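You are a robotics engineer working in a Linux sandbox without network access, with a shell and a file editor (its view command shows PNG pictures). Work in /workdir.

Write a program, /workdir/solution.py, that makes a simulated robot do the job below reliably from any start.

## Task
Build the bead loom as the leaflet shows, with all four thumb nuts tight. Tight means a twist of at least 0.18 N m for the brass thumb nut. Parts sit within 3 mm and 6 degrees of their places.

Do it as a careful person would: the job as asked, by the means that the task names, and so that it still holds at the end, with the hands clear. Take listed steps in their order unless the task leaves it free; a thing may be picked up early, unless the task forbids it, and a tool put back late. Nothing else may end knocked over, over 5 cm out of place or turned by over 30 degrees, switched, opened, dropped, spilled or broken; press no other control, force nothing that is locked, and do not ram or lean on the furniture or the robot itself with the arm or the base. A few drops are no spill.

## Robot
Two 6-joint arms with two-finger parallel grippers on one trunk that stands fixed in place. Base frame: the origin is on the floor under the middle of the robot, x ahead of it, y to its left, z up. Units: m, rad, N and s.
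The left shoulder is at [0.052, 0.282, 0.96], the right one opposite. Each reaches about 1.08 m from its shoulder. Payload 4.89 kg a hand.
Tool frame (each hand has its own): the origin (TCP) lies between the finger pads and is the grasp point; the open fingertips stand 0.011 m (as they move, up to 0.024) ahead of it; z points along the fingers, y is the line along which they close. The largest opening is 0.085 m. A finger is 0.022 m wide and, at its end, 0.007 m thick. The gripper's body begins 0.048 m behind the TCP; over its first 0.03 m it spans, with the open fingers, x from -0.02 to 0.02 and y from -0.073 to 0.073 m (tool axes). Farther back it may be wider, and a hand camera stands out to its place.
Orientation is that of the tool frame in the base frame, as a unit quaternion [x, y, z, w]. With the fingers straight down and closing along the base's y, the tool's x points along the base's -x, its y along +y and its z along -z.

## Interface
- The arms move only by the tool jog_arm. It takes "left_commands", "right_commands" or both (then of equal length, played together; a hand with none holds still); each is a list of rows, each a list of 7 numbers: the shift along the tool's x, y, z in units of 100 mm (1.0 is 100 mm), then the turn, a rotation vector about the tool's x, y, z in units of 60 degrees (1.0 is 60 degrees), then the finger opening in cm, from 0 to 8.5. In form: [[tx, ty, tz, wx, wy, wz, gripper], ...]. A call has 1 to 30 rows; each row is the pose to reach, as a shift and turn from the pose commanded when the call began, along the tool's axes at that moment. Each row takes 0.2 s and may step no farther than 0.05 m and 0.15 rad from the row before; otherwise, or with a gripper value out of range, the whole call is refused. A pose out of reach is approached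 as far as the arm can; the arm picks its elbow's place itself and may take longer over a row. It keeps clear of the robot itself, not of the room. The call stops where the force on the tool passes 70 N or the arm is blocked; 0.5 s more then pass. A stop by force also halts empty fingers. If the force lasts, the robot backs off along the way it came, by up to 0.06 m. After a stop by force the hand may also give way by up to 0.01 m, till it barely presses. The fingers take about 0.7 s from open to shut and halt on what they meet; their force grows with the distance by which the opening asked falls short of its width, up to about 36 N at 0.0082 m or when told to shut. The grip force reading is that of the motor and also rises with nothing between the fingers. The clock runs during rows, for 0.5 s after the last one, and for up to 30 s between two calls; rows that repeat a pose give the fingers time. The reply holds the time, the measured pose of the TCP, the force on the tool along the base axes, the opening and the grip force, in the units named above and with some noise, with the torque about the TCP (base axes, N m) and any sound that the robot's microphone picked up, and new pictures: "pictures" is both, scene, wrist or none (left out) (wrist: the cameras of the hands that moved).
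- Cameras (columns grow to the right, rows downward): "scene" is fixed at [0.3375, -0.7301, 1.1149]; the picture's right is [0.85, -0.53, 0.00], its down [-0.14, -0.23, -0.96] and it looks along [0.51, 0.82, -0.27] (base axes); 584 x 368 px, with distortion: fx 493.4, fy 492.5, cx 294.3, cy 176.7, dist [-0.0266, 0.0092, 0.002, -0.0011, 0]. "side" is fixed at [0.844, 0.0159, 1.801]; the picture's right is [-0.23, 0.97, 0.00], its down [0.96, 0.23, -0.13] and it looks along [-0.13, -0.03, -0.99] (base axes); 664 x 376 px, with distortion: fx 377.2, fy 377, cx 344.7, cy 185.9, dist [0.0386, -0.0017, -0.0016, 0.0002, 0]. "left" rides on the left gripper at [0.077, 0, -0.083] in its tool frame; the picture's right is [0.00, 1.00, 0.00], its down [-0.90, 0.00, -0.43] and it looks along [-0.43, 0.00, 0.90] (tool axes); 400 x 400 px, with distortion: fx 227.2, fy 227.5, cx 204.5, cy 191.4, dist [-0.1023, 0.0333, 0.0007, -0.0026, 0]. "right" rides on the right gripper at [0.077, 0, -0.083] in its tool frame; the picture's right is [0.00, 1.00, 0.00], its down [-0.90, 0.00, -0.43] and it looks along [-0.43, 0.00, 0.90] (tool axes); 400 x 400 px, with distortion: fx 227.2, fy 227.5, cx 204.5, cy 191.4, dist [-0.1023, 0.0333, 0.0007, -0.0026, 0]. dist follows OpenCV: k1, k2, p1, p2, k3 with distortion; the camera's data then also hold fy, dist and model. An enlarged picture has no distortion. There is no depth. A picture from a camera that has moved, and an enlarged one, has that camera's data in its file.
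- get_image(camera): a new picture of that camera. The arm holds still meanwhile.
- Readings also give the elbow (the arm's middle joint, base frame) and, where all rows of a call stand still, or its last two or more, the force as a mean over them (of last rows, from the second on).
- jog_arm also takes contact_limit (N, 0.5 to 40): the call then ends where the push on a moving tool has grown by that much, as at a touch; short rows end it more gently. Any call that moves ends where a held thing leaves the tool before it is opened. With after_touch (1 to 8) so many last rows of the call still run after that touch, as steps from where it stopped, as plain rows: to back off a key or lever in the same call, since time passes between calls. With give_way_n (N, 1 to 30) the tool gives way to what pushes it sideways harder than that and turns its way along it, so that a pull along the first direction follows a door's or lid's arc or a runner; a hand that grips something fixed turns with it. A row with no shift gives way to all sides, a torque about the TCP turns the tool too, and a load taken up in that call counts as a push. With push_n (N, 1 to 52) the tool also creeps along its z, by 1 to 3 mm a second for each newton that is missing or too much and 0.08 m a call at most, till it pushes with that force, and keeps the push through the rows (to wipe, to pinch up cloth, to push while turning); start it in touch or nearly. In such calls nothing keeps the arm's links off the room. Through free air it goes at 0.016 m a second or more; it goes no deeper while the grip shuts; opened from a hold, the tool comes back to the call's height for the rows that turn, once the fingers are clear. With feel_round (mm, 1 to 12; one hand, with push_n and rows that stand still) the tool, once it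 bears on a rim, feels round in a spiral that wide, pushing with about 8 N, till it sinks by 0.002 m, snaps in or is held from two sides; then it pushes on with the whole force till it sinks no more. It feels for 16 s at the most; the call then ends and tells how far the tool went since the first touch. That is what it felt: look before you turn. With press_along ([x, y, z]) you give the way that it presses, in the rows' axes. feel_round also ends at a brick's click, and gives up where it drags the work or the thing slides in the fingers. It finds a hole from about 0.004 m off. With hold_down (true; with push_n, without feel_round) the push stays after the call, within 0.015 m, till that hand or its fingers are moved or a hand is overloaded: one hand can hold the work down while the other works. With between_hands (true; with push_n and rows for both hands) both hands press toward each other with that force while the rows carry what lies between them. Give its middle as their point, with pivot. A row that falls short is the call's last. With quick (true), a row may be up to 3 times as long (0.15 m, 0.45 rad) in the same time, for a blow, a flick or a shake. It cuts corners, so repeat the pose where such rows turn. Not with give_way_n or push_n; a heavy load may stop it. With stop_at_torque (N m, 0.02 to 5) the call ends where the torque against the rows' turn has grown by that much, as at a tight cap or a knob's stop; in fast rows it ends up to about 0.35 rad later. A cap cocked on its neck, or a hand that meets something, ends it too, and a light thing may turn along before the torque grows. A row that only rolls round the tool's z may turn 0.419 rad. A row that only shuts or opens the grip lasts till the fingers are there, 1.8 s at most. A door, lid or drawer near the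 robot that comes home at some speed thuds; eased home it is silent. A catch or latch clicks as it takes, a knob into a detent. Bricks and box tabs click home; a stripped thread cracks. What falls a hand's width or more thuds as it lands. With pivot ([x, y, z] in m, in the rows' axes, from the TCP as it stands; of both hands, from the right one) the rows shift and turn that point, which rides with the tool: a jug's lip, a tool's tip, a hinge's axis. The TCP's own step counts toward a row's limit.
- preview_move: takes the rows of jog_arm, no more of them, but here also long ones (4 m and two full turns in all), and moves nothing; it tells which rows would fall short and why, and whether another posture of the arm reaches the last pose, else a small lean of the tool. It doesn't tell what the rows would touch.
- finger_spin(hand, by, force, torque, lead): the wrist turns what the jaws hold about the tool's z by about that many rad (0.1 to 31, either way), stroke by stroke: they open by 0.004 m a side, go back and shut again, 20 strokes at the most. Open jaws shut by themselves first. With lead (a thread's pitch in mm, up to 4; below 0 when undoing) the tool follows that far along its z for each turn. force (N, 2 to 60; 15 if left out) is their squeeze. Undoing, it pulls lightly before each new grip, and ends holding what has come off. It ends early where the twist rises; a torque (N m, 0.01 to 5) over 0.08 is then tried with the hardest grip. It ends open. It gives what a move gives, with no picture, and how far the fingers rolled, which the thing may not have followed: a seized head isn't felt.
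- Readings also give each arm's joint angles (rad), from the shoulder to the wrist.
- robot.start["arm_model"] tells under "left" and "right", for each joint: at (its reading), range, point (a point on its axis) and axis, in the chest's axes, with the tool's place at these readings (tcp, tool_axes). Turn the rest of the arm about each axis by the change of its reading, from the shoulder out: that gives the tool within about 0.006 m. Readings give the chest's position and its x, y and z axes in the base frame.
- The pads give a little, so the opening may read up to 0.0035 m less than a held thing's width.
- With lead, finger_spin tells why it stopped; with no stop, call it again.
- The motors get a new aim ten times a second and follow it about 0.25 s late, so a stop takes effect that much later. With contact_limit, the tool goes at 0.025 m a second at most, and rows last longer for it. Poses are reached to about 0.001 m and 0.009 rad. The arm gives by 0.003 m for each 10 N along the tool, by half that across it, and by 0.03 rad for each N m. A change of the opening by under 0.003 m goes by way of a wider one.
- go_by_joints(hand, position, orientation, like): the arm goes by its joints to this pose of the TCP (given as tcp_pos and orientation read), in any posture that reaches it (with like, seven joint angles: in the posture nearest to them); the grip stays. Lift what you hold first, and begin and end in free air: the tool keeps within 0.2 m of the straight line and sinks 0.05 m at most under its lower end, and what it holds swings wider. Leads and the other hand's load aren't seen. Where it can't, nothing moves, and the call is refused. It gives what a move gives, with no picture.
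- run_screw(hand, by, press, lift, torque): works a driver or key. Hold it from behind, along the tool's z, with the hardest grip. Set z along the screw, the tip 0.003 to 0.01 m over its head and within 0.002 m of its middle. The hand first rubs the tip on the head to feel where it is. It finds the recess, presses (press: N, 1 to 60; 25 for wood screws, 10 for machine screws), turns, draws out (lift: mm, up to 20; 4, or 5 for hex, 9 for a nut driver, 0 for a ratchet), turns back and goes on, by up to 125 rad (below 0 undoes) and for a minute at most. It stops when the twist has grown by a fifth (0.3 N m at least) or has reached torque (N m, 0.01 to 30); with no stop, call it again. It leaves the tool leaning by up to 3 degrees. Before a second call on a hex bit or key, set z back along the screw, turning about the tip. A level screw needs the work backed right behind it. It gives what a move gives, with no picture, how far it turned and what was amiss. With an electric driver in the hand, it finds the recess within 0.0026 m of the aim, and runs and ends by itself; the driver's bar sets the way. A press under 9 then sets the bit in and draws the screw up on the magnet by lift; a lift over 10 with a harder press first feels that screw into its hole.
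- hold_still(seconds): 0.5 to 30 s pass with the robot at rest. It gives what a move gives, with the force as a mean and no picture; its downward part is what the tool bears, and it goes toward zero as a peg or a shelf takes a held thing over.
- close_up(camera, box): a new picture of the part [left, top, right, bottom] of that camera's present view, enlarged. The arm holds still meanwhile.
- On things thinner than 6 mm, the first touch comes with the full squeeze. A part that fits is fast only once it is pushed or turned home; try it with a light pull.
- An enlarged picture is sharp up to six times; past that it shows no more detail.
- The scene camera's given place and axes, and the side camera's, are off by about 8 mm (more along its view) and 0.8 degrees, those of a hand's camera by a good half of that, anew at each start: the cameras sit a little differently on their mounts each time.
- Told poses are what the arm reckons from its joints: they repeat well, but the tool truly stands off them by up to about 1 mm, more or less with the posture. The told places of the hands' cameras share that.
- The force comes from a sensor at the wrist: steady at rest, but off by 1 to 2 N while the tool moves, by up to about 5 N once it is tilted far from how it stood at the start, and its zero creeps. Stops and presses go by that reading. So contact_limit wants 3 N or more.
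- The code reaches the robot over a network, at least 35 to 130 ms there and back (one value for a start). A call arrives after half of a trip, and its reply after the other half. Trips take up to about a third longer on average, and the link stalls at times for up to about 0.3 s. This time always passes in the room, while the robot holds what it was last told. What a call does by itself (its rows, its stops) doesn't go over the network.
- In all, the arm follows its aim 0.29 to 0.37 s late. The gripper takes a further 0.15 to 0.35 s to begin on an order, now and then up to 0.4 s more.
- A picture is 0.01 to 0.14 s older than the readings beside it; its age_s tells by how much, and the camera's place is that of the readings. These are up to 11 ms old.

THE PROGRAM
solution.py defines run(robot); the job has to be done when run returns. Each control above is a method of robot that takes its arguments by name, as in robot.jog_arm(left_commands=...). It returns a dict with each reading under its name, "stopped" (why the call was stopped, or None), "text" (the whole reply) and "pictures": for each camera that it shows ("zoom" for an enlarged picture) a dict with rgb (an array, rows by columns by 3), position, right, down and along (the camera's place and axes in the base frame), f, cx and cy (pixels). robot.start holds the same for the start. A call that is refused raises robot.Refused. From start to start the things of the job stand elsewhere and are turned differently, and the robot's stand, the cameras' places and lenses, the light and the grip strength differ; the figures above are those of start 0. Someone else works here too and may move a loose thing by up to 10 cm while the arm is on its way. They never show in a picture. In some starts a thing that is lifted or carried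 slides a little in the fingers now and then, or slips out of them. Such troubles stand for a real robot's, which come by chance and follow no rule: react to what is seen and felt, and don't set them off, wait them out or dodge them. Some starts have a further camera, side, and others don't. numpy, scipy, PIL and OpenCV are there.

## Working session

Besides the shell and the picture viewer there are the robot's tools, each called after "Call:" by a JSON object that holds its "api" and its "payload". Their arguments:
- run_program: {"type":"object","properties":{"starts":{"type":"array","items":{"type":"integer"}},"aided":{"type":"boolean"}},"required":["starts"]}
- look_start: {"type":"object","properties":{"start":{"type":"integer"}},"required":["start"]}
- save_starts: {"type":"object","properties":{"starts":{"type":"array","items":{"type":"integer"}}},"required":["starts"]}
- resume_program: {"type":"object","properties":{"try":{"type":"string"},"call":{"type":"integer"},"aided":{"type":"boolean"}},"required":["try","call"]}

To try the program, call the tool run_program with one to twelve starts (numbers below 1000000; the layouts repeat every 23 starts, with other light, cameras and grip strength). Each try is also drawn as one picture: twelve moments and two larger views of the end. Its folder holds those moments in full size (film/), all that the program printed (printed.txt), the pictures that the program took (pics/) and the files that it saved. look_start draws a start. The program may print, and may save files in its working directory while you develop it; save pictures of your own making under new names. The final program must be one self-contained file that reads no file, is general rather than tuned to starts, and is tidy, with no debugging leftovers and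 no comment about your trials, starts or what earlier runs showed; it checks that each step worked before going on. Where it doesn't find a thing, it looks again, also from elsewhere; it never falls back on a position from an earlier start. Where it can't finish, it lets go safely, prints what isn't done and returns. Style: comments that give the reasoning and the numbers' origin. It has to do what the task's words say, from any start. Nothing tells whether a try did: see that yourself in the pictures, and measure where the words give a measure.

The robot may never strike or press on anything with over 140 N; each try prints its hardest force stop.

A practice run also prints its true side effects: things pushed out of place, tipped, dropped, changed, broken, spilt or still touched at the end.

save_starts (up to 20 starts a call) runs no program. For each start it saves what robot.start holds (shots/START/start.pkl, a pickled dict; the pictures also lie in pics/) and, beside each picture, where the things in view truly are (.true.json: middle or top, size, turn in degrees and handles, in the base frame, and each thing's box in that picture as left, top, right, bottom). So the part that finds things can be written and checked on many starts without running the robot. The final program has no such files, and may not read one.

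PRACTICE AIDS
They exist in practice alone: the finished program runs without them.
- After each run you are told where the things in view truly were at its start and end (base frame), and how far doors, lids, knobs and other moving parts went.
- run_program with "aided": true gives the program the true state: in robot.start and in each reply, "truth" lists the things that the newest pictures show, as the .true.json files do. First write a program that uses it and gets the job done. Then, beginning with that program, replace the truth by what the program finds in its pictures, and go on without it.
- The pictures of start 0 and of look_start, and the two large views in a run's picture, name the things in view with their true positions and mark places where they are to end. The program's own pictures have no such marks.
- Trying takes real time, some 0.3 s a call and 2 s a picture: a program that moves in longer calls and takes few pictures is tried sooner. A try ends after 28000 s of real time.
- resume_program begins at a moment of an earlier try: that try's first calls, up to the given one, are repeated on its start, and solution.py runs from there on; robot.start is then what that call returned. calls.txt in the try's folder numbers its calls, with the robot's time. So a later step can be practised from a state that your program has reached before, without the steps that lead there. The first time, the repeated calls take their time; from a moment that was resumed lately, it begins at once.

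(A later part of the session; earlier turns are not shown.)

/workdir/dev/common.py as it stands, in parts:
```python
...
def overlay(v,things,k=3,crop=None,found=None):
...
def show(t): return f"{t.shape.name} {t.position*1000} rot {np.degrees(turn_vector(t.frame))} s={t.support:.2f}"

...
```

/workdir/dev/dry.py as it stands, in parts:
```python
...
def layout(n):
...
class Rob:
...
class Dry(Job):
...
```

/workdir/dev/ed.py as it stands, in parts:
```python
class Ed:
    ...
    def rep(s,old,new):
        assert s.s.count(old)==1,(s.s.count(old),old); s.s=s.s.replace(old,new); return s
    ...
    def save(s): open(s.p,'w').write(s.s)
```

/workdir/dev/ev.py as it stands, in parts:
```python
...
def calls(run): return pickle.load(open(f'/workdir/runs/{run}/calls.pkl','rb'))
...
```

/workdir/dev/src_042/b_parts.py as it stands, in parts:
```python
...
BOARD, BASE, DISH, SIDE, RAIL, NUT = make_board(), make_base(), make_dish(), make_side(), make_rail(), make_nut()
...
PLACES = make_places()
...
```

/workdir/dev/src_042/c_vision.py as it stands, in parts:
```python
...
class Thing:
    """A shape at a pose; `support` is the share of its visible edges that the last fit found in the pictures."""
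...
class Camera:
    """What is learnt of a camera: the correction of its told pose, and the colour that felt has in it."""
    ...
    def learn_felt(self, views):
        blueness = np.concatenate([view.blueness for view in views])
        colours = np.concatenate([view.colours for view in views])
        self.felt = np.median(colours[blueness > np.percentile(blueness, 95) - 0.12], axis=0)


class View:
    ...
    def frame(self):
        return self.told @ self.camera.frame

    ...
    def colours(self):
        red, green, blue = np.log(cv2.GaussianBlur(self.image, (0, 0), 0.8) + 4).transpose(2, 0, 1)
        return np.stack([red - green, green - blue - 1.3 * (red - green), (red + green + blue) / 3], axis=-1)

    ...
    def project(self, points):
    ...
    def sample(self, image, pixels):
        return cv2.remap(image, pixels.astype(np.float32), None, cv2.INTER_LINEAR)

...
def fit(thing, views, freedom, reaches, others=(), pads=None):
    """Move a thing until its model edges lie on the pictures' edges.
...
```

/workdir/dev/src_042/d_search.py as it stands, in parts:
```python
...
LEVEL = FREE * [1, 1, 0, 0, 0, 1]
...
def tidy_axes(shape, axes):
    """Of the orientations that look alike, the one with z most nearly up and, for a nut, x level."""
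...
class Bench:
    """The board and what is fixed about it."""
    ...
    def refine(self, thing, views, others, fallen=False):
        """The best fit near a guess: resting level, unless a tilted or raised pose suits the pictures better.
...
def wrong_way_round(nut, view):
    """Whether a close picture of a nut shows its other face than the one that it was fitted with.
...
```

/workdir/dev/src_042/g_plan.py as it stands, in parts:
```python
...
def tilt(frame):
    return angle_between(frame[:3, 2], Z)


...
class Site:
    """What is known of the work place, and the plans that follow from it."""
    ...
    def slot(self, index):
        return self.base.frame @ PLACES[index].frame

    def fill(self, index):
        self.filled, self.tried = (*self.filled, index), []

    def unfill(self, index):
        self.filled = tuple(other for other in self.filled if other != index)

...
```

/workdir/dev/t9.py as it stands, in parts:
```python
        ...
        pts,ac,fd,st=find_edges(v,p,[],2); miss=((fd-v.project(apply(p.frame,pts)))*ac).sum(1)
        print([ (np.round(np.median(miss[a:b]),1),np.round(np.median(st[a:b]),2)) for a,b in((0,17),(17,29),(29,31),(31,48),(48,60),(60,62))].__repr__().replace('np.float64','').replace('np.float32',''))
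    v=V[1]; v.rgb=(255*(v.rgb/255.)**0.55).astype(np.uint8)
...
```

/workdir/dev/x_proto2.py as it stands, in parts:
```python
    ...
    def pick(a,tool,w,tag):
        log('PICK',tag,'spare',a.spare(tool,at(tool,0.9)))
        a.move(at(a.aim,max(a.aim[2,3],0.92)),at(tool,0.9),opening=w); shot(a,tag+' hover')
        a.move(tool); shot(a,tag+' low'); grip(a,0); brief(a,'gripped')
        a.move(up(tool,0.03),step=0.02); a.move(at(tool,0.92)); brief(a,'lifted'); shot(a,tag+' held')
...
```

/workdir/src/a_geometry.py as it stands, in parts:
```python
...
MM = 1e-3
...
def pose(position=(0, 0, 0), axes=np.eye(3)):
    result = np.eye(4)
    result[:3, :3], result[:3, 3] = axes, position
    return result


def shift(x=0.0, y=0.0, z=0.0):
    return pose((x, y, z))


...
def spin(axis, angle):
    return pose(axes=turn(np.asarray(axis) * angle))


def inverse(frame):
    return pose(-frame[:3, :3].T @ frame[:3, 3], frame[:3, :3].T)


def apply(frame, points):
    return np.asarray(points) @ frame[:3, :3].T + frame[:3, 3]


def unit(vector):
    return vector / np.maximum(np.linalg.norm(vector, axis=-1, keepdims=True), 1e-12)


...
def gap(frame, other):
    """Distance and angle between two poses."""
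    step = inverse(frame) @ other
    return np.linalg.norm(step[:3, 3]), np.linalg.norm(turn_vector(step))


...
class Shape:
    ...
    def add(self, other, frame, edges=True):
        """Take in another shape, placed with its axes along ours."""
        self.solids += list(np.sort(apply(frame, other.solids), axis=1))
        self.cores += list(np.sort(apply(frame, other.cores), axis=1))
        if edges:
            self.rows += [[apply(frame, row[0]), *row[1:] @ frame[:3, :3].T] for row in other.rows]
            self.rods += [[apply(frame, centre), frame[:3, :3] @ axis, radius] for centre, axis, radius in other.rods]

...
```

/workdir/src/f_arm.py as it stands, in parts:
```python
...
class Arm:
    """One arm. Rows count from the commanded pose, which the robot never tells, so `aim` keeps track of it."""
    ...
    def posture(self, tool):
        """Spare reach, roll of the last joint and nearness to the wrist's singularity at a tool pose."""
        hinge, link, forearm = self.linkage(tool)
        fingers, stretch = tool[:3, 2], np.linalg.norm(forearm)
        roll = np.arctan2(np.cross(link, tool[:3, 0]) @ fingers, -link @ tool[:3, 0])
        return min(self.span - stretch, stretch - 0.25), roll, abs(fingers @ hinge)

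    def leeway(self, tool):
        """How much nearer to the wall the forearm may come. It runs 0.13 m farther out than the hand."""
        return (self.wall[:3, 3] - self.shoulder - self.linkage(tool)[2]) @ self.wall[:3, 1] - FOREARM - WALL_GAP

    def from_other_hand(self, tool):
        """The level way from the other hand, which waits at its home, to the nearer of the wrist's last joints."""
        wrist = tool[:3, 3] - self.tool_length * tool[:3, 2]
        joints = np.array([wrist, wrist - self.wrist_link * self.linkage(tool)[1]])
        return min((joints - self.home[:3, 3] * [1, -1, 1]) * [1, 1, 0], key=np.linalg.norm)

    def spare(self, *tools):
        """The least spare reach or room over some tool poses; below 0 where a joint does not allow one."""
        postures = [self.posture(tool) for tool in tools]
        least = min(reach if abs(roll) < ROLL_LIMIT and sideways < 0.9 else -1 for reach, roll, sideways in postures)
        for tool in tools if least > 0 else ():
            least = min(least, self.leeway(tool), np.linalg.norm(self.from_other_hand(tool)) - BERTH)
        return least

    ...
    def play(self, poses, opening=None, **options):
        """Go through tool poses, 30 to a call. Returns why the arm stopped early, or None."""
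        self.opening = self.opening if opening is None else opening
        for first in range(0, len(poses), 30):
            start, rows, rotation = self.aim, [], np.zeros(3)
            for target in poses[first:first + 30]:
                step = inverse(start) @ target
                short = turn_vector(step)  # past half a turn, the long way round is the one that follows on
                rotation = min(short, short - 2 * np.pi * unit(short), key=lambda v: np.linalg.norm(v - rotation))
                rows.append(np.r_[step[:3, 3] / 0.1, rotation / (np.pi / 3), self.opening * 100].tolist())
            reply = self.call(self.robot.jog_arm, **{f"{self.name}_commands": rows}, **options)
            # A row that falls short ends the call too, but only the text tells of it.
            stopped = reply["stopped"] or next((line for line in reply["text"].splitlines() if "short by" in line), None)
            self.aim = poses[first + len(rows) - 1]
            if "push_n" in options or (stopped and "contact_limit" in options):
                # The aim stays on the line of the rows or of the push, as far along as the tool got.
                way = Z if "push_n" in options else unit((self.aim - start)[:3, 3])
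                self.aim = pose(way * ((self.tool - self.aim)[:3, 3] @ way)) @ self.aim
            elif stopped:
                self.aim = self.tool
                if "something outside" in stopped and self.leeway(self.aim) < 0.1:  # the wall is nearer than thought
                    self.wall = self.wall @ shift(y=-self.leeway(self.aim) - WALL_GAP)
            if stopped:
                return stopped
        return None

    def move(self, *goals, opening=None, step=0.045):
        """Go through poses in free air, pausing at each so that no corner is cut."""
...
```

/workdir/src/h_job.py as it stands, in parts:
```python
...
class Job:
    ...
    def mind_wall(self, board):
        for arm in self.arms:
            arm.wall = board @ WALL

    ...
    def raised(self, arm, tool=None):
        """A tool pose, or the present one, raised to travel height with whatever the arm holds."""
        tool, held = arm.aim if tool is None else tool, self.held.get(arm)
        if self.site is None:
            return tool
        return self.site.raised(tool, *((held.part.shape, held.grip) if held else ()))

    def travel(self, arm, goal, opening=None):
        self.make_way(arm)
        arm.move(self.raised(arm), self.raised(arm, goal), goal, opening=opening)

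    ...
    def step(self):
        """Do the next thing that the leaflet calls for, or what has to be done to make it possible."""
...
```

```bash
cd /workdir/dev; cat > e_tmp.py <<'E'
from ed import Ed
Ed('f_arm.py').rep('''            stopped = reply["stopped"] or next((line for line in reply["text"].splitlines() if "short by" in line), None)
''','''            stopped = reply["stopped"] or ("a pose was out of reach" if "out of reach" in reply["text"] else None)
''').save()
E
python3 e_tmp.py; rm e_tmp.py
cat > t28.py <<'E'
from dry import *
import collections
stat=collections.defaultdict(lambda:9)
def play(self,poses,opening=None,**o):
    for p in poses:
        d,a=gap(self.aim,p)
        stat['-step']=min(stat['-step'],-d); stat['-turn']=min(stat['-turn'],-a)
        stat['berth']=min(stat['berth'],np.linalg.norm(self.from_other_hand(p))); stat['wall']=min(stat['wall'],self.leeway(p))
        r=self.posture(p); stat['reach']=min(stat['reach'],r[0]); stat['-roll']=min(stat['-roll'],-abs(r[1])); stat['-side']=min(stat['-side'],-r[2])
        self.aim=p
    self.readings[self.name+'_tcp_pos']=self.aim[:3,3]; self.readings[self.name+'_orientation']=Rotation.from_matrix(self.aim[:3,:3]).as_quat()
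Arm.play=play
class Kin(Dry):
    def fetch(s,t):
        Dry.fetch(s,t); a=t.arm; s.travel(a,t.pick@shift(z=-0.035)); a.move(t.pick); s.held[a]=t
        if t.part.shape is not BASE: s.travel(a,s.raised(a,t.drop))
        a.move(t.drop); assert gap(a.aim,t.drop)[0]<1e-4 and True
        del s.held[a]; c=a.aim@shift(z=-0.025); a.move(c,s.raised(a,c)); return True
def setup(n):
    st,b,P=layout(n); r=Rob(); r.start=st; j=Kin(r); j.log=[]
    j.site=Site(Bench(b.frame),j.arms); j.mind_wall(b.frame); j.site.base=[p for p in P if p.shape is BASE][0]; j.site.loose=[p for p in P if p.shape is not BASE]
    return j
def finish(j):
    try:
        for _ in range(40):
            if len(j.tight)==4: break
            j.step()
    except Trouble as e: j.log.append('TROUBLE '+str(e))
def st(): 
    s=' '.join('%s %.3f'%kv for kv in stat.items()); stat.clear(); return s
if __name__=='__main__':
  rng=np.random.default_rng(int(sys.argv[1]))
  for n in map(int,sys.argv[2:]):
    j=setup(n); finish(j); print(n,len(j.log),[l for l in j.log if 'TROUBLE' in l],st(),flush=True)
    # a last nut on its back, or leaning on the front edge
    out=[]
    for k in range(8):
        s=j.site; i=[i for i in s.filled if PLACES[i].shape is NUT][rng.integers(4)]; s.unfill(i); j.tight.discard(i); j.log=[]
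        y=rng.uniform(0.17,0.33)*rng.choice([-1,1])
        if (n,k)==(19,0): f=pose([0.701,-0.273,0.757])@spin(X,np.pi)
        elif k%2==0: f=s.bench.frame@shift(rng.uniform(-0.14,-0.11),y,0.007)@spin(X,np.pi)
        else: f=s.bench.frame@shift(-0.173,y,0.001)@spin(Y,-0.75)
        s.loose=[Thing(NUT,pose(f[:3,3],tidy_axes(NUT,f[:3,:3])))]
        finish(j); out.append(''.join(l[0] for l in j.log))
        if len(j.tight)<4: s.fill(i); j.tight.add(i)
    print('   ',out,st(),flush=True)
E
(timeout 280 python3 t28.py 1 19 12 2 5 7 10 0 3 4 6 8 > d5.txt 2>&1 &); timeout 280 python3 t28.py 2 22 15 16 17 20 21 1 11 14 18 9 13 > d6.txt 2>&1; cat d5.txt d6.txt
```

```text
19 16 [] -step -0.045 -turn -0.135 berth 0.440 wall 0.019 reach 0.013 -roll -1.395 -side -0.226
    ['RRR', 'RR', 'RRR', 'RR', 'RRR', 'RR', 'RRR', 'RR'] -step -0.044 -turn -0.133 berth 0.479 wall 0.662 reach 0.005 -roll -2.651 -side -0.758
12 18 [] -step -0.045 -turn -0.138 berth 0.443 wall 0.030 reach 0.012 -roll -2.528 -side -0.633
    ['RRR', 'RL', 'LRR', 'RR', 'LRR', 'LL', 'LRR', 'LL'] -step -0.045 -turn -0.133 berth 0.333 wall 0.062 reach 0.002 -roll -1.910 -side -0.794
2 13 [] -step -0.044 -turn -0.131 berth 0.414 wall 0.096 reach 0.039 -roll -1.316 -side -0.000
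Traceback (most recent call last):
  File "/workdir/dev/t28.py", line 44, in <module>
    finish(j); out.append(''.join(l[0] for l in j.log))
    ~~~~~~^^^
  File "/workdir/dev/t28.py", line 27, in finish
    j.step()
    ~~~~~~^^
  File "/workdir/src/h_job.py", line 479, in step
    return self.fit_part(self.next_shape)
           ~~~~~~~~~~~~~^^^^^^^^^^^^^^^^^
  File "/workdir/src/h_job.py", line 502, in fit_part
    return self.clear_away(strays or parts, f"no {shape.name} was found that can be taken")
           ~~~~~~~~~~~~~~~^^^^^^^^^^^^^^^^^^^^^^^^^^^^^^^^^^^^^^^^^^^^^^^^^^^^^^^^^^^^^^^^^
  File "/workdir/src/h_job.py", line 516, in clear_away
    return self.nudge(transfer)
           ~~~~~~~~~~^^^^^^^^^^
  File "/workdir/src/h_job.py", line 228, in nudge
    if (change := self.approach(transfer)) is not None:
                  ~~~~~~~~~~~~~^^^^^^^^^^
  File "/workdir/src/h_job.py", line 205, in approach
    expected, part.frame = part.frame, self.sight(arm, part)
                                       ~~~~~~~~~~^^^^^^^^^^^
  File "/workdir/src/h_job.py", line 184, in sight
    view = arm.look(part.position, ZOOM[shape]) if shape in ZOOM else arm.look()
           ~~~~~~~~^^^^^^^^^^^^^^^^^^^^^^^^^^^^
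  File "/workdir/src/f_arm.py", line 208, in look
    picture = self.call(self.robot.close_up, camera=self.name, box=box)["pictures"]["zoom"]
                        ^^^^^^^^^^^^^^^^^^^
AttributeError: 'Rob' object has no attribute 'close_up'
22 17 [] -step -0.045 -turn -0.136 berth 0.345 wall 0.016 reach 0.013 -roll -1.402 -side -0.226
    ['RRR', 'RR', 'LRR', 'RR', 'LRL', 'LL', 'LRL', 'RR'] -step -0.045 -turn -0.133 berth 0.299 wall 0.019 reach 0.001 -roll -2.889 -side -0.791
15 16 [] -step -0.045 -turn -0.132 berth 0.363 wall 0.016 reach 0.013 -roll -1.251 -side -0.226
    ['RRR', 'LR', 'LLR', 'RR', 'RRR', 'LL', 'RRR', 'LR'] -step -0.045 -turn -0.133 berth 0.293 wall 0.019 reach 0.009 -roll -2.307 -side -0.750
16 16 [] -step -0.045 -turn -0.138 berth 0.448 wall 0.019 reach 0.014 -roll -1.251 -side -0.226
    ['LLR', 'RR', 'RRR', 'RR', 'LLR', 'LL', 'LLR', 'RR'] -step -0.045 -turn -0.133 berth 0.284 wall 0.007 reach 0.009 -roll -1.912 -side -0.750
17 16 [] -step -0.044 -turn -0.138 berth 0.444 wall 0.030 reach 0.014 -roll -1.551 -side -0.223
    ['RRR', 'RL', 'LLL', 'RR', 'LLL', 'LL', 'LLL', 'LL'] -step -0.044 -turn -0.133 berth 0.379 wall 0.108 reach 0.004 -roll -2.124 -side -0.791
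20 16 [] -step -0.045 -turn -0.138 berth 0.432 wall 0.019 reach 0.014 -roll -1.421 -side -0.375
    ['RRR', 'LL', 'RRR', 'RL', 'LLR', 'RR', 'RRR', 'RR'] -step -0.045 -turn -0.133 berth 0.300 wall 0.019 reach 0.006 -roll -2.564 -side -0.778
21 18 [] -step -0.045 -turn -0.132 berth 0.315 wall 0.019 reach 0.019 -roll -1.296 -side -0.301
    ['RRR', 'RR', 'LLL', 'LL', 'RRL', 'LR', 'LLR', 'LR'] -step -0.045 -turn -0.133 berth 0.280 wall 0.019 reach 0.005 -roll -2.009 -side -0.772
1 16 [] -step -0.044 -turn -0.135 berth 0.406 wall 0.029 reach 0.015 -roll -1.279 -side -0.225
    ['RRR', 'RR', 'LRR', 'LL', 'LRR', 'RR', 'LRR', 'LL'] -step -0.045 -turn -0.133 berth 0.415 wall 0.034 reach 0.001 -roll -2.671 -side -0.783
11 18 [] -step -0.045 -turn -0.139 berth 0.414 wall 0.039 reach 0.012 -roll -1.396 -side -0.386
Traceback (most recent call last):
  File "/workdir/dev/t28.py", line 44, in <module>
    finish(j); out.append(''.join(l[0] for l in j.log))
    ~~~~~~^^^
  File "/workdir/dev/t28.py", line 27, in finish
    j.step()
    ~~~~~~^^
  File "/workdir/src/h_job.py", line 479, in step
    return self.fit_part(self.next_shape)
           ~~~~~~~~~~~~~^^^^^^^^^^^^^^^^^
  File "/workdir/src/h_job.py", line 502, in fit_part
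    return self.clear_away(strays or parts, f"no {shape.name} was found that can be taken")
           ~~~~~~~~~~~~~~~^^^^^^^^^^^^^^^^^^^^^^^^^^^^^^^^^^^^^^^^^^^^^^^^^^^^^^^^^^^^^^^^^
  File "/workdir/src/h_job.py", line 516, in clear_away
    return self.nudge(transfer)
           ~~~~~~~~~~^^^^^^^^^^
  File "/workdir/src/h_job.py", line 228, in nudge
    if (change := self.approach(transfer)) is not None:
                  ~~~~~~~~~~~~~^^^^^^^^^^
  File "/workdir/src/h_job.py", line 205, in approach
    expected, part.frame = part.frame, self.sight(arm, part)
                                       ~~~~~~~~~~^^^^^^^^^^^
  File "/workdir/src/h_job.py", line 184, in sight
    view = arm.look(part.position, ZOOM[shape]) if shape in ZOOM else arm.look()
           ~~~~~~~~^^^^^^^^^^^^^^^^^^^^^^^^^^^^
  File "/workdir/src/f_arm.py", line 208, in look
    picture = self.call(self.robot.close_up, camera=self.name, box=box)["pictures"]["zoom"]
                        ^^^^^^^^^^^^^^^^^^^
AttributeError: 'Rob' object has no attribute 'close_up'
```

```bash
cd /workdir/dev; cat > t29.py <<'E'
import t28,common,dry
from t28 import *
def nudge(s,t): s.log.append('N'); t.part.frame=t.drop@inverse(t.pick)@t.part.frame
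Kin.nudge=nudge
G=Arm.spare.__globals__
for n,base,pos,kind in ((19,(0.804,-0.016),(0.701,-0.273,0.757),0),(12,(0.806,0.016),(0.682,-0.247,0.747),int(sys.argv[1]))):
  G['BERTH']=0.26; j=setup(n); finish(j); s=j.site; s.base.frame[:2,3]=base; stat.clear()
  for berth in (0,0.26):
    G['BERTH']=berth; rng=np.random.default_rng(0); out=[]
    for k in range(8):
        want=(0.764,-0.066) if n==19 else (0.766,0.066)
        i=min((i for i in s.filled if PLACES[i].shape is NUT),key=lambda i:np.linalg.norm(s.slot(i)[:2,3]-want)); s.unfill(i); j.tight.discard(i); j.log=[]
        f=pose(np.array(pos)+np.r_[rng.uniform(-2,2,2)*MM,0])
        f=f@(spin(Z,rng.uniform(0,1))@spin(X,np.pi) if kind==0 else shift(z=2*MM)@spin(Y,-rng.uniform(0.2,0.6)))
        s.loose=[Thing(NUT,pose(f[:3,3],tidy_axes(NUT,f[:3,:3])))]
        for a in j.arms: a.play([a.home])
        stat.clear(); finish(j); out.append(''.join(l[0] for l in j.log)+' %.2f %.3f'%(stat['berth'],-stat['-step']))
        if len(j.tight)<4: s.fill(i); j.tight.add(i)
    print(n,kind,berth,out,flush=True)
E
(timeout 200 python3 t29.py 0 > d5.txt 2>&1 &); timeout 200 python3 t29.py 1 > d6.txt 2>&1; sleep 3; cat d5.txt d6.txt
```

```text
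19 0 0 ['LRR 0.08 0.044', 'LRR 0.06 0.044', 'LRR 0.08 0.044', 'LRR 0.09 0.044', 'LRR 0.10 0.044', 'LRR 0.08 0.044', 'LRR 0.08 0.044', 'LRR 0.06 0.044']
19 0 0.26 ['RRR 0.55 0.039', 'RRR 0.55 0.039', 'RRR 0.55 0.039', 'RRR 0.55 0.039', 'RRR 0.55 0.039', 'RRR 0.55 0.039', 'RRR 0.55 0.039', 'RRR 0.55 0.039']
12 0 0 ['LRR 0.15 0.044', 'LRR 0.14 0.044', 'LRR 0.15 0.044', 'LRR 0.16 0.044', 'LRR 0.12 0.044', 'LRR 0.11 0.044', 'LRR 0.11 0.044', 'LRR 0.14 0.044']
12 0 0.26 ['RRR 0.45 0.043', 'RRR 0.45 0.043', 'RRR 0.45 0.043', 'RRR 0.45 0.043', 'RRRR 0.45 0.043', 'RRR 0.45 0.043', 'RRR 0.45 0.043', 'RRR 0.45 0.043']
19 0 0 ['LRR 0.08 0.044', 'LRR 0.06 0.044', 'LRR 0.08 0.044', 'LRR 0.09 0.044', 'LRR 0.10 0.044', 'LRR 0.08 0.044', 'LRR 0.08 0.044', 'LRR 0.06 0.044']
19 0 0.26 ['RRR 0.55 0.039', 'RRR 0.55 0.039', 'RRR 0.55 0.039', 'RRR 0.55 0.039', 'RRR 0.55 0.039', 'RRR 0.55 0.039', 'RRR 0.55 0.039', 'RRR 0.55 0.039']
12 1 0 ['RR 0.45 0.043', 'RR 0.45 0.041', 'RR 0.45 0.041', 'RR 0.45 0.043', 'RR 0.45 0.041', 'RR 0.45 0.041', 'RR 0.45 0.043', 'RR 0.45 0.042']
12 1 0.26 ['RR 0.45 0.043', 'RR 0.45 0.041', 'RR 0.45 0.041', 'RR 0.45 0.043', 'RR 0.45 0.041', 'RR 0.45 0.041', 'RR 0.45 0.043', 'RR 0.45 0.042']
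```

```bash
cd /workdir/dev; cat > t30.py <<'E'
from dry import *
r='/workdir/runs/042_start932/pics/'
def load(n,cam):
    j=json.load(open(r+n+'.json')); j['rgb']=cv2.imread(r+n+'.png')[...,::-1]; return View(j,cam)
cam=Camera()
names=[os.path.basename(f)[:-4] for f in sorted(glob.glob(r+'*_left.png'))][1:6] if (os:=__import__('os')) else 0
V=[load(n,cam) for n in names]; cam.learn_felt(V)
st,b,P=layout(12); bench=Bench(b.frame)
v=load('485_zoom',cam)
# put the camera right from the nut itself
t=Thing(NUT,pose([0.682,-0.247,0.747])); fit(t,[v],LEVEL,(10,4,2,1)); print(show(t))
d=t.position-[0.682,-0.247,0.747]; v.told=pose(-d)@v.told
ims=[]
def steps(nut):
    facing = unit(v.eye - nut.position) @ nut.frame[:3, 2]
    angles, radii = np.linspace(0, 2 * np.pi, 24, False)[:, None, None], np.arange(5, 10.1, 0.5)[:, None]
    points = (radii * (np.cos(angles) * X + np.sin(angles) * Y) + (7 if facing > 0 else -3) * Z) * MM
    light = v.sample(np.ascontiguousarray(v.colours[..., 2]), v.project(apply(nut.frame, points)))
    return facing,np.median(np.abs(light[:, 2:] - light[:, :-2]).max(axis=1))
for e in (0,1,2,-1):
  bench=Bench(shift(-e*MM)@b.frame)
  for nm,f in (('flat',pose([0.682,-0.247,0.747])),('lean',pose([0.682,-0.247,0.749])@spin(Y,-0.3)),('back',pose([0.682,-0.247,0.747])@spin(X,np.pi))):
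    s=bench.refine(Thing(NUT,f),[v],[]); line=f'{e} {nm} {show(s)} tilt {tilt(s.frame):.2f}'
    if s.support<0.55:
        q=bench.refine(Thing(NUT,f),[v],[],fallen=True); line+=f' FALLEN {show(q)} tilt {tilt(q.frame):.2f}'; s=q if q.support>s.support+0.2 else s
    print(line,np.round(steps(s),2),wrong_way_round(s,v))
    if e==0: ims.append(overlay(v,[s],k=1))
cv2.imwrite('v.png',np.hstack(ims)[...,::-1])
E
python3 t30.py; grep -n "zoom\|close_up" ../runs/042_start932/calls.txt | tail -8; python3 - <<'E'
import json,glob
for f in sorted(glob.glob('/workdir/runs/042_start932/pics/*zoom.json'))[-9:]:
    j=json.load(open(f)); print(f[-13:],j['position'],j['along'])
E
```

```text
nut [ 687.33 -248.4   747.  ] rot [ 0.    0.   -6.65] s=0.59
0 flat nut [ 683.45 -246.65  753.03] rot [  0.87   1.99 132.91] s=0.98 tilt 0.03 [0.97 0.03] False
0 lean nut [ 683.45 -246.65  753.03] rot [  0.87   1.99 132.91] s=0.98 tilt 0.03 [0.97 0.03] False
0 back nut [ 683.19 -246.7   757.43] rot [ 124.03 -107.73  -18.5 ] s=0.53 tilt 2.80 FALLEN nut [ 683.58 -246.41  753.87] rot [ 1.36  0.63 49.52] s=0.98 tilt 0.03 [0.97 0.03] False
1 flat nut [ 683.75 -246.5   754.33] rot [  0.68   1.19 120.12] s=1.00 tilt 0.02 [0.97 0.03] False
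1 lean nut [ 683.75 -246.5   754.33] rot [  0.68   1.19 120.12] s=1.00 tilt 0.02 [0.97 0.03] False
1 back nut [ 683.19 -246.7   757.43] rot [ 124.03 -107.73  -18.5 ] s=0.53 tilt 2.80 FALLEN nut [ 683.62 -246.58  754.15] rot [  1.36   3.4  136.37] s=1.00 tilt 0.05 [0.98 0.03] False
2 flat nut [ 683.74 -246.44  754.13] rot [ -0.53   0.43 -66.97] s=0.98 tilt 0.01 [0.97 0.03] False
2 lean nut [ 683.74 -246.44  754.13] rot [ -0.53   0.43 -66.97] s=0.98 tilt 0.01 [0.97 0.03] False
2 back nut [ 682.48 -246.42  756.33] rot [143.36  88.    10.38] s=0.56 tilt 2.91 [-0.89  0.03] True
-1 flat nut [ 683.45 -246.65  753.03] rot [  0.87   1.99 132.91] s=0.98 tilt 0.03 [0.97 0.03] False
-1 lean nut [ 683.45 -246.65  753.03] rot [  0.87   1.99 132.91] s=0.98 tilt 0.03 [0.97 0.03] False
-1 back nut [ 683.37 -246.71  757.09] rot [   5.62 -179.45   -9.79] s=0.55 tilt 3.03 FALLEN nut [ 683.58 -246.41  753.87] rot [ 1.36  0.63 49.52] s=0.98 tilt 0.03 [0.97 0.03] False
321:321 703.7 s close_up
328:328 716.1 s close_up
365:365 816.7 s close_up
368:368 825.8 s close_up
378:378 846.1 s close_up
380:380 848.5 s close_up
387:387 861.6 s close_up
435:435 976.8 s close_up
339_zoom.json [0.8263, 0.1027, 0.9529] [0.4166, -0.1101, -0.9024]
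365_zoom.json [0.8242, 0.0988, 0.8889] [0.4236, -0.0852, -0.9019]
372_zoom.json [0.9118, 0.0237, 0.9719] [-0.3679, 0.2285, -0.9013]
412_zoom.json [0.6057, -0.2502, 0.8781] [0.4308, 0.0073, -0.9023]
415_zoom.json [0.5428, 0.1816, 0.8227] [0.8675, 0.0278, -0.4966]
425_zoom.json [0.665, 0.1981, 0.9651] [0.2817, -0.0769, -0.9564]
427_zoom.json [0.6451, 0.1951, 0.8887] [0.4233, -0.0709, -0.9032]
435_zoom.json [0.8234, -0.0844, 0.9722] [-0.3271, 0.2805, -0.9024]
485_zoom.json [0.7263, -0.2376, 0.9014] [-0.3925, -0.0735, -0.9169]
```

View /workdir/dev/v.png

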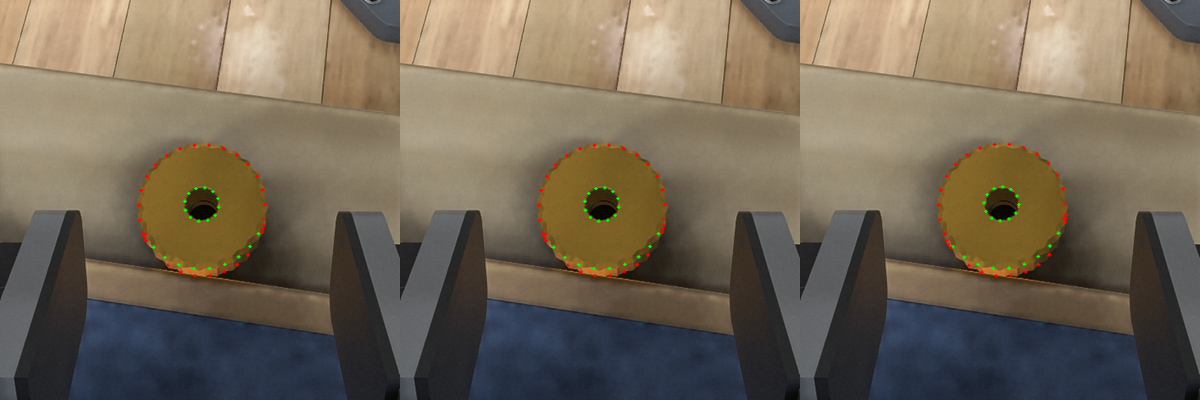

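```bash
cd /workdir/dev; python3 - <<'E'
import json,glob,cv2,numpy as np
fs=sorted(glob.glob('/workdir/runs/042_start930/pics/*zoom.json'))
ims=[]
for f in fs:
    j=json.load(open(f))
    i=cv2.resize(cv2.imread(f[:-4]+'png'),(200,200)); cv2.putText(i,f[-13:-10]+' %.2f %.2f'%tuple(j['position'][:2]),(2,14),0,0.5,(255,255,255),1); ims.append(i)
ims=ims[-24:]
ims+=[0*ims[0]]*(-len(ims)%6)
cv2.imwrite('v.png',np.vstack([np.hstack(ims[k:k+6]) for k in range(0,len(ims),6)]))
E
```

```text
(no output)
```

View /workdir/dev/v.png

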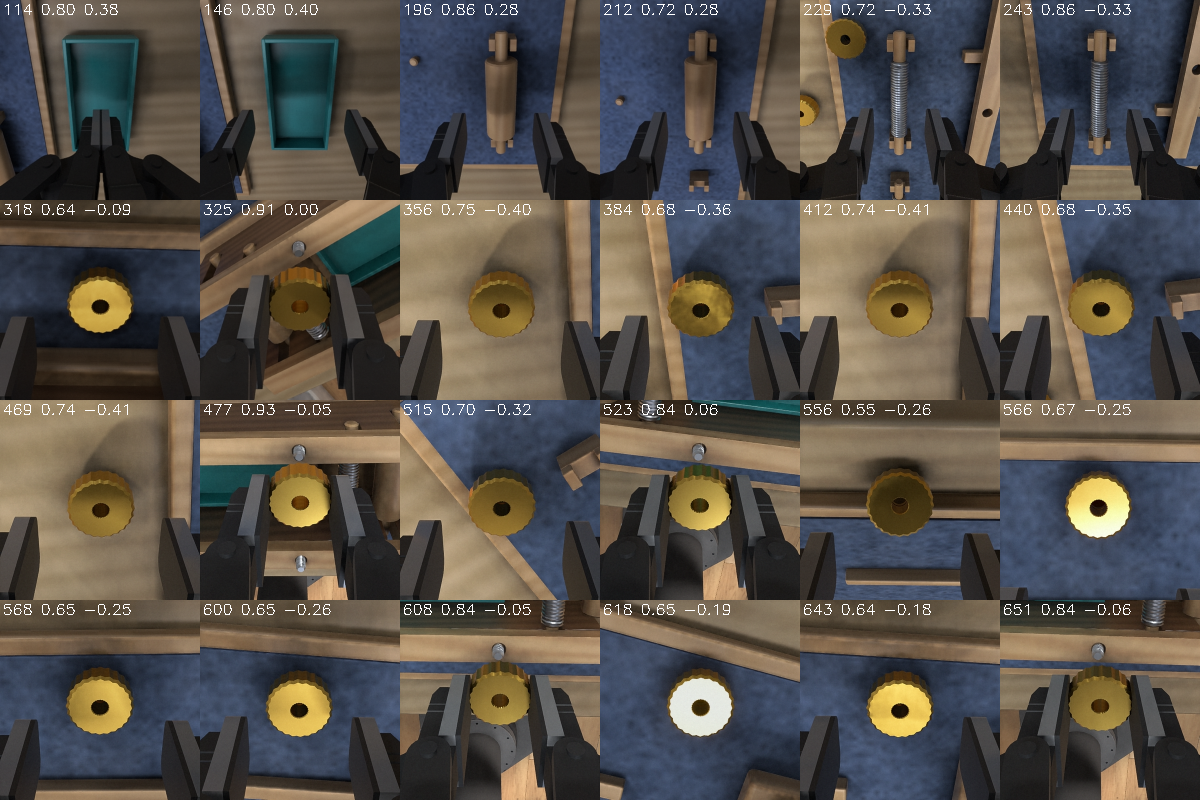

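```bash
cd /workdir; python3 - <<'E'
import re
L=[l.split() for l in open('runs/042_start930/calls.txt') if l[0].isdigit()]
for i,l in enumerate(L):
    if l[3]=='close_up' and i+5<len(L): print(l[0],l[1],[(L[k][3][:3],round(float(L[k][1])-float(L[k-1][1]),1)) for k in range(i-2,i+6)])
E
ls runs/042_start930/pics | grep zoom.png | tr '\n' ' '; grep -h "fingers touched" runs/03[4-7]*/printed.txt | wc -l; grep -l "fingers touched" runs/0[234]*/printed.txt; grep -B3 -h "!! the fingers touched" runs/0[234]*/log.txt | grep STOP | cut -c1-200 | head -20
```

```text
28 78.3 [('jog', 33.7), ('jog', 4.5), ('clo', 0.1), ('jog', 1.2), ('jog', 1.5), ('jog', 2.2), ('jog', 1.3), ('jog', 4.1)]
38 98.1 [('jog', 1.3), ('jog', 1.9), ('clo', 0.1), ('jog', 3.6), ('jog', 4.7), ('clo', 0.1), ('jog', 1.2), ('jog', 1.5)]
41 106.5 [('jog', 3.6), ('jog', 4.7), ('clo', 0.1), ('jog', 1.2), ('jog', 1.5), ('jog', 1.9), ('jog', 1.4), ('jog', 3.9)]
51 126.4 [('jog', 1.3), ('jog', 1.9), ('clo', 0.2), ('jog', 3.9), ('get', 0.0), ('jog', 1.2), ('jog', 3.1), ('jog', 1.7)]
66 154.0 [('jog', 3.9), ('jog', 3.9), ('clo', 0.0), ('jog', 2.8), ('jog', 3.5), ('jog', 3.0), ('get', 0.0), ('jog', 2.7)]
92 228.6 [('jog', 33.5), ('jog', 4.2), ('clo', 0.0), ('jog', 1.2), ('jog', 3.9), ('jog', 2.4), ('jog', 1.9), ('jog', 2.1)]
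120 305.1 [('jog', 33.1), ('jog', 4.3), ('clo', 0.0), ('jog', 1.2), ('jog', 1.8), ('jog', 2.1), ('jog', 1.3), ('jog', 4.5)]
166 391.3 [('get', 0.1), ('jog', 4.4), ('clo', 0.1), ('jog', 1.3), ('jog', 1.9), ('jog', 1.5), ('jog', 1.3), ('jog', 3.1)]
181 413.9 [('get', 0.0), ('jog', 2.7), ('clo', 0.1), ('jog', 1.2), ('jog', 1.9), ('jog', 1.5), ('jog', 1.3), ('jog', 4.2)]
197 443.7 [('jog', 5.1), ('jog', 3.7), ('clo', 0.0), ('jog', 1.3), ('jog', 1.5), ('jog', 1.5), ('jog', 1.3), ('jog', 4.1)]
210 465.8 [('get', 0.1), ('jog', 4.9), ('clo', 0.0), ('jog', 1.3), ('jog', 1.5), ('jog', 1.5), ('jog', 1.3), ('jog', 3.3)]
280 595.5 [('jog', 4.2), ('jog', 4.9), ('clo', 0.0), ('jog', 1.2), ('jog', 1.5), ('jog', 2.0), ('jog', 1.3), ('jog', 6.3)]
287 607.9 [('jog', 6.3), ('get', 0.1), ('clo', 0.0), ('jog', 1.4), ('jog', 2.6), ('jog', 6.7), ('jog', 3.1), ('jog', 4.3)]
315 695.7 [('jog', 5.5), ('jog', 3.9), ('clo', 0.1), ('jog', 1.1), ('jog', 1.7), ('jog', 1.9), ('jog', 3.5), ('jog', 2.9)]
342 747.1 [('get', 0.1), ('jog', 12.3), ('clo', 0.1), ('jog', 1.2), ('jog', 1.5), ('jog', 1.7), ('jog', 2.9), ('jog', 2.9)]
369 795.7 [('get', 0.0), ('jog', 10.8), ('clo', 0.1), ('jog', 1.2), ('jog', 1.6), ('jog', 1.9), ('jog', 3.1), ('jog', 2.7)]
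396 845.8 [('get', 0.1), ('jog', 11.9), ('clo', 0.0), ('jog', 1.3), ('jog', 1.4), ('jog', 1.8), ('jog', 2.9), ('jog', 2.9)]
423 896.4 [('get', 0.0), ('jog', 12.6), ('clo', 0.0), ('jog', 1.2), ('jog', 1.7), ('jog', 2.2), ('jog', 1.3), ('jog', 6.7)]
431 911.1 [('jog', 1.5), ('get', 0.0), ('clo', 0.1), ('jog', 1.3), ('jog', 2.4), ('jog', 6.7), ('jog', 3.1), ('jog', 4.3)]
467 1008.4 [('jog', 6.7), ('jog', 2.3), ('clo', 0.1), ('jog', 1.1), ('jog', 1.5), ('jog', 2.0), ('jog', 1.3), ('jog', 6.7)]
475 1023.8 [('jog', 2.7), ('get', 0.1), ('clo', 0.0), ('jog', 1.2), ('jog', 2.4), ('jog', 6.7), ('jog', 3.1), ('jog', 4.3)]
506 1115.6 [('jog', 7.1), ('jog', 2.7), ('clo', 0.1), ('jog', 1.6), ('jog', 1.9), ('jog', 1.9), ('jog', 1.3), ('jog', 3.1)]
516 1134.6 [('jog', 1.3), ('jog', 1.7), ('clo', 0.1), ('jog', 2.0), ('clo', 0.0), ('jog', 1.2), ('jog', 1.5), ('jog', 2.1)]
518 1136.6 [('clo', 0.1), ('jog', 2.0), ('clo', 0.0), ('jog', 1.2), ('jog', 1.5), ('jog', 2.1), ('jog', 1.4), ('jog', 1.9)]
549 1187.3 [('get', 0.0), ('jog', 7.2), ('clo', 0.1), ('jog', 1.1), ('jog', 1.5), ('jog', 1.3), ('jog', 1.3), ('jog', 6.8)]
557 1200.7 [('jog', 1.3), ('get', 0.0), ('clo', 0.1), ('jog', 1.2), ('jog', 1.2), ('jog', 0.9), ('jog', 1.2), ('jog', 6.1)]
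567 1220.3 [('jog', 1.3), ('jog', 1.8), ('clo', 0.0), ('jog', 3.2), ('jog', 2.7), ('get', 0.0), ('jog', 2.7), ('get', 0.1)]
591 1262.7 [('get', 0.0), ('jog', 9.0), ('clo', 0.1), ('jog', 1.2), ('jog', 1.5), ('jog', 2.1), ('jog', 1.3), ('jog', 6.7)]
599 1277.0 [('jog', 1.3), ('get', 0.1), ('clo', 0.1), ('jog', 1.2), ('jog', 2.1), ('jog', 6.7), ('jog', 3.1), ('jog', 4.3)]
035_zoom.png 048_zoom.png 052_zoom.png 065_zoom.png 084_zoom.png 114_zoom.png 146_zoom.png 196_zoom.png 212_zoom.png 229_zoom.png 243_zoom.png 318_zoom.png 325_zoom.png 356_zoom.png 384_zoom.png 412_zoom.png 440_zoom.png 469_zoom.png 477_zoom.png 515_zoom.png 523_zoom.png 556_zoom.png 566_zoom.png 568_zoom.png 600_zoom.png 608_zoom.png 618_zoom.png 643_zoom.png 651_zoom.png 0
runs/026_start15/printed.txt
runs/042_start930/printed.txt
      #155 t=1028.8 L 4rows {'contact_limit': 4} [900.2 155.6 790.2] F [-0.6 -0.8  1.4] Tz 0.020 w 19.9 j -1.42 STOP stopped in row 4 (left hand): the force on the tool changed by as much
```

```bash
cd /workdir/dev; cat > t31.py <<'E'
import pickle,glob,numpy as np
from scipy.spatial.transform import Rotation as R
out=[]; free=[]
for f in sorted(glob.glob('/workdir/runs/0[234]*/calls.pkl')):
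    if f.split('/')[-2]<'025': continue
    try: c=pickle.load(open(f,'rb'))
    except Exception: continue
    last={}
    for i,(m,k,r) in enumerate(c):
        if not isinstance(r,dict): continue
        if m=='jog_arm' and 'contact_limit' in k and 'left_tcp_pos' in last and 'right_tcp_pos' in last:
            h='left' if 'left_commands' in k else 'right'; rows=np.array(k[h+'_commands'])
            way=R.from_quat(last[h+'_orientation']).apply(rows[-1,:3]); L=np.linalg.norm(way); way/=L+1e-12
            d=(np.array(last[h+'_contact_force'])-r[h+'_contact_force'])@way
            went=(np.array(r[h+'_tcp_pos'])-last[h+'_tcp_pos'])@way*1000
            (out if r['stopped'] else free).append((round(d,1),round(L*100/len(rows),1),round(L*100,1),round(went,1),f.split('/')[-2],i,(r['stopped'] or '')[:16]))
        last.update(r)
d=np.array([o[0] for o in out]); print(len(out),np.percentile(d,[0,1,5,10,25,50,75,100]))
for o in sorted(out)[:22]: print(o)
d=np.array([o[0] for o in free]); print(len(free),np.percentile(d,[0,1,5,50,95,99,100]))
E
python3 t31.py | sed 's/np.float64//g'
```

```text
314 [-4.4 -1.4 -0.5  0.   0.4  0.8  1.2  6.5]
((-4.4), (1.9), (7.4), (1.5), '029_start62', 103, 'stopped in row 3')
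((-3.7), (1.4), (9.7), (-0.1), '034_start53', 168, 'stopped in row 4')
((-3.1), (1.4), (13.0), (4.0), '034_start53', 138, 'stopped in row 6')
((-1.4), (1.3), (8.0), (4.0), '034_start53', 140, 'stopped in row 6')
((-1.4), (1.5), (7.3), (3.5), '034_start55', 228, 'stopped in row 5')
((-1.3), (1.0), (8.9), (4.9), '029_start61', 265, 'stopped in row 7')
((-1.1), (0.9), (9.0), (4.7), '034_start55', 243, 'stopped in row 6')
((-1.1), (1.4), (9.5), (0.8), '029_start62', 106, 'stopped in row 4')
((-0.8), (1.4), (24.3), (5.6), '034_start53', 166, 'stopped in row 6')
((-0.8), (1.9), (23.1), (5.6), '029_start62', 101, 'stopped in row 5')
((-0.7), (1.4), (24.0), (4.3), '034_start58', 200, 'stopped in row 6')
((-0.7), (1.9), (23.0), (4.9), '041_start239', 127, 'stopped in row 6')
((-0.6), (1.0), (9.0), (5.1), '029_start62', 270, 'stopped in row 7')
((-0.6), (1.4), (24.1), (2.9), '034_start49', 177, 'stopped in row 5')
((-0.6), (1.9), (22.9), (11.2), '034_start53', 73, 'stopped in row 8')
((-0.5), (1.4), (24.1), (20.2), '034_start53', 182, 'stopped in row 1')
((-0.5), (4.6), (37.1), (36.6), '029_start62', 105, 'stopped in row 8')
((-0.4), (0.9), (9.1), (5.4), '034_start58', 363, 'stopped in row 7')
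((-0.4), (1.3), (9.0), (6.4), '029_start61', 163, 'stopped in row 7')
((-0.4), (1.4), (24.2), (16.4), '029_start61', 248, 'stopped in row 1')
((-0.4), (1.9), (23.2), (5.2), '034_start49', 88, 'stopped in row 5')
((-0.4), (4.7), (42.2), (25.4), '029_start62', 114, 'stopped in row 8')
442 [-1.7 -1.1 -0.7  0.1  0.9  1.1  1.4]
```

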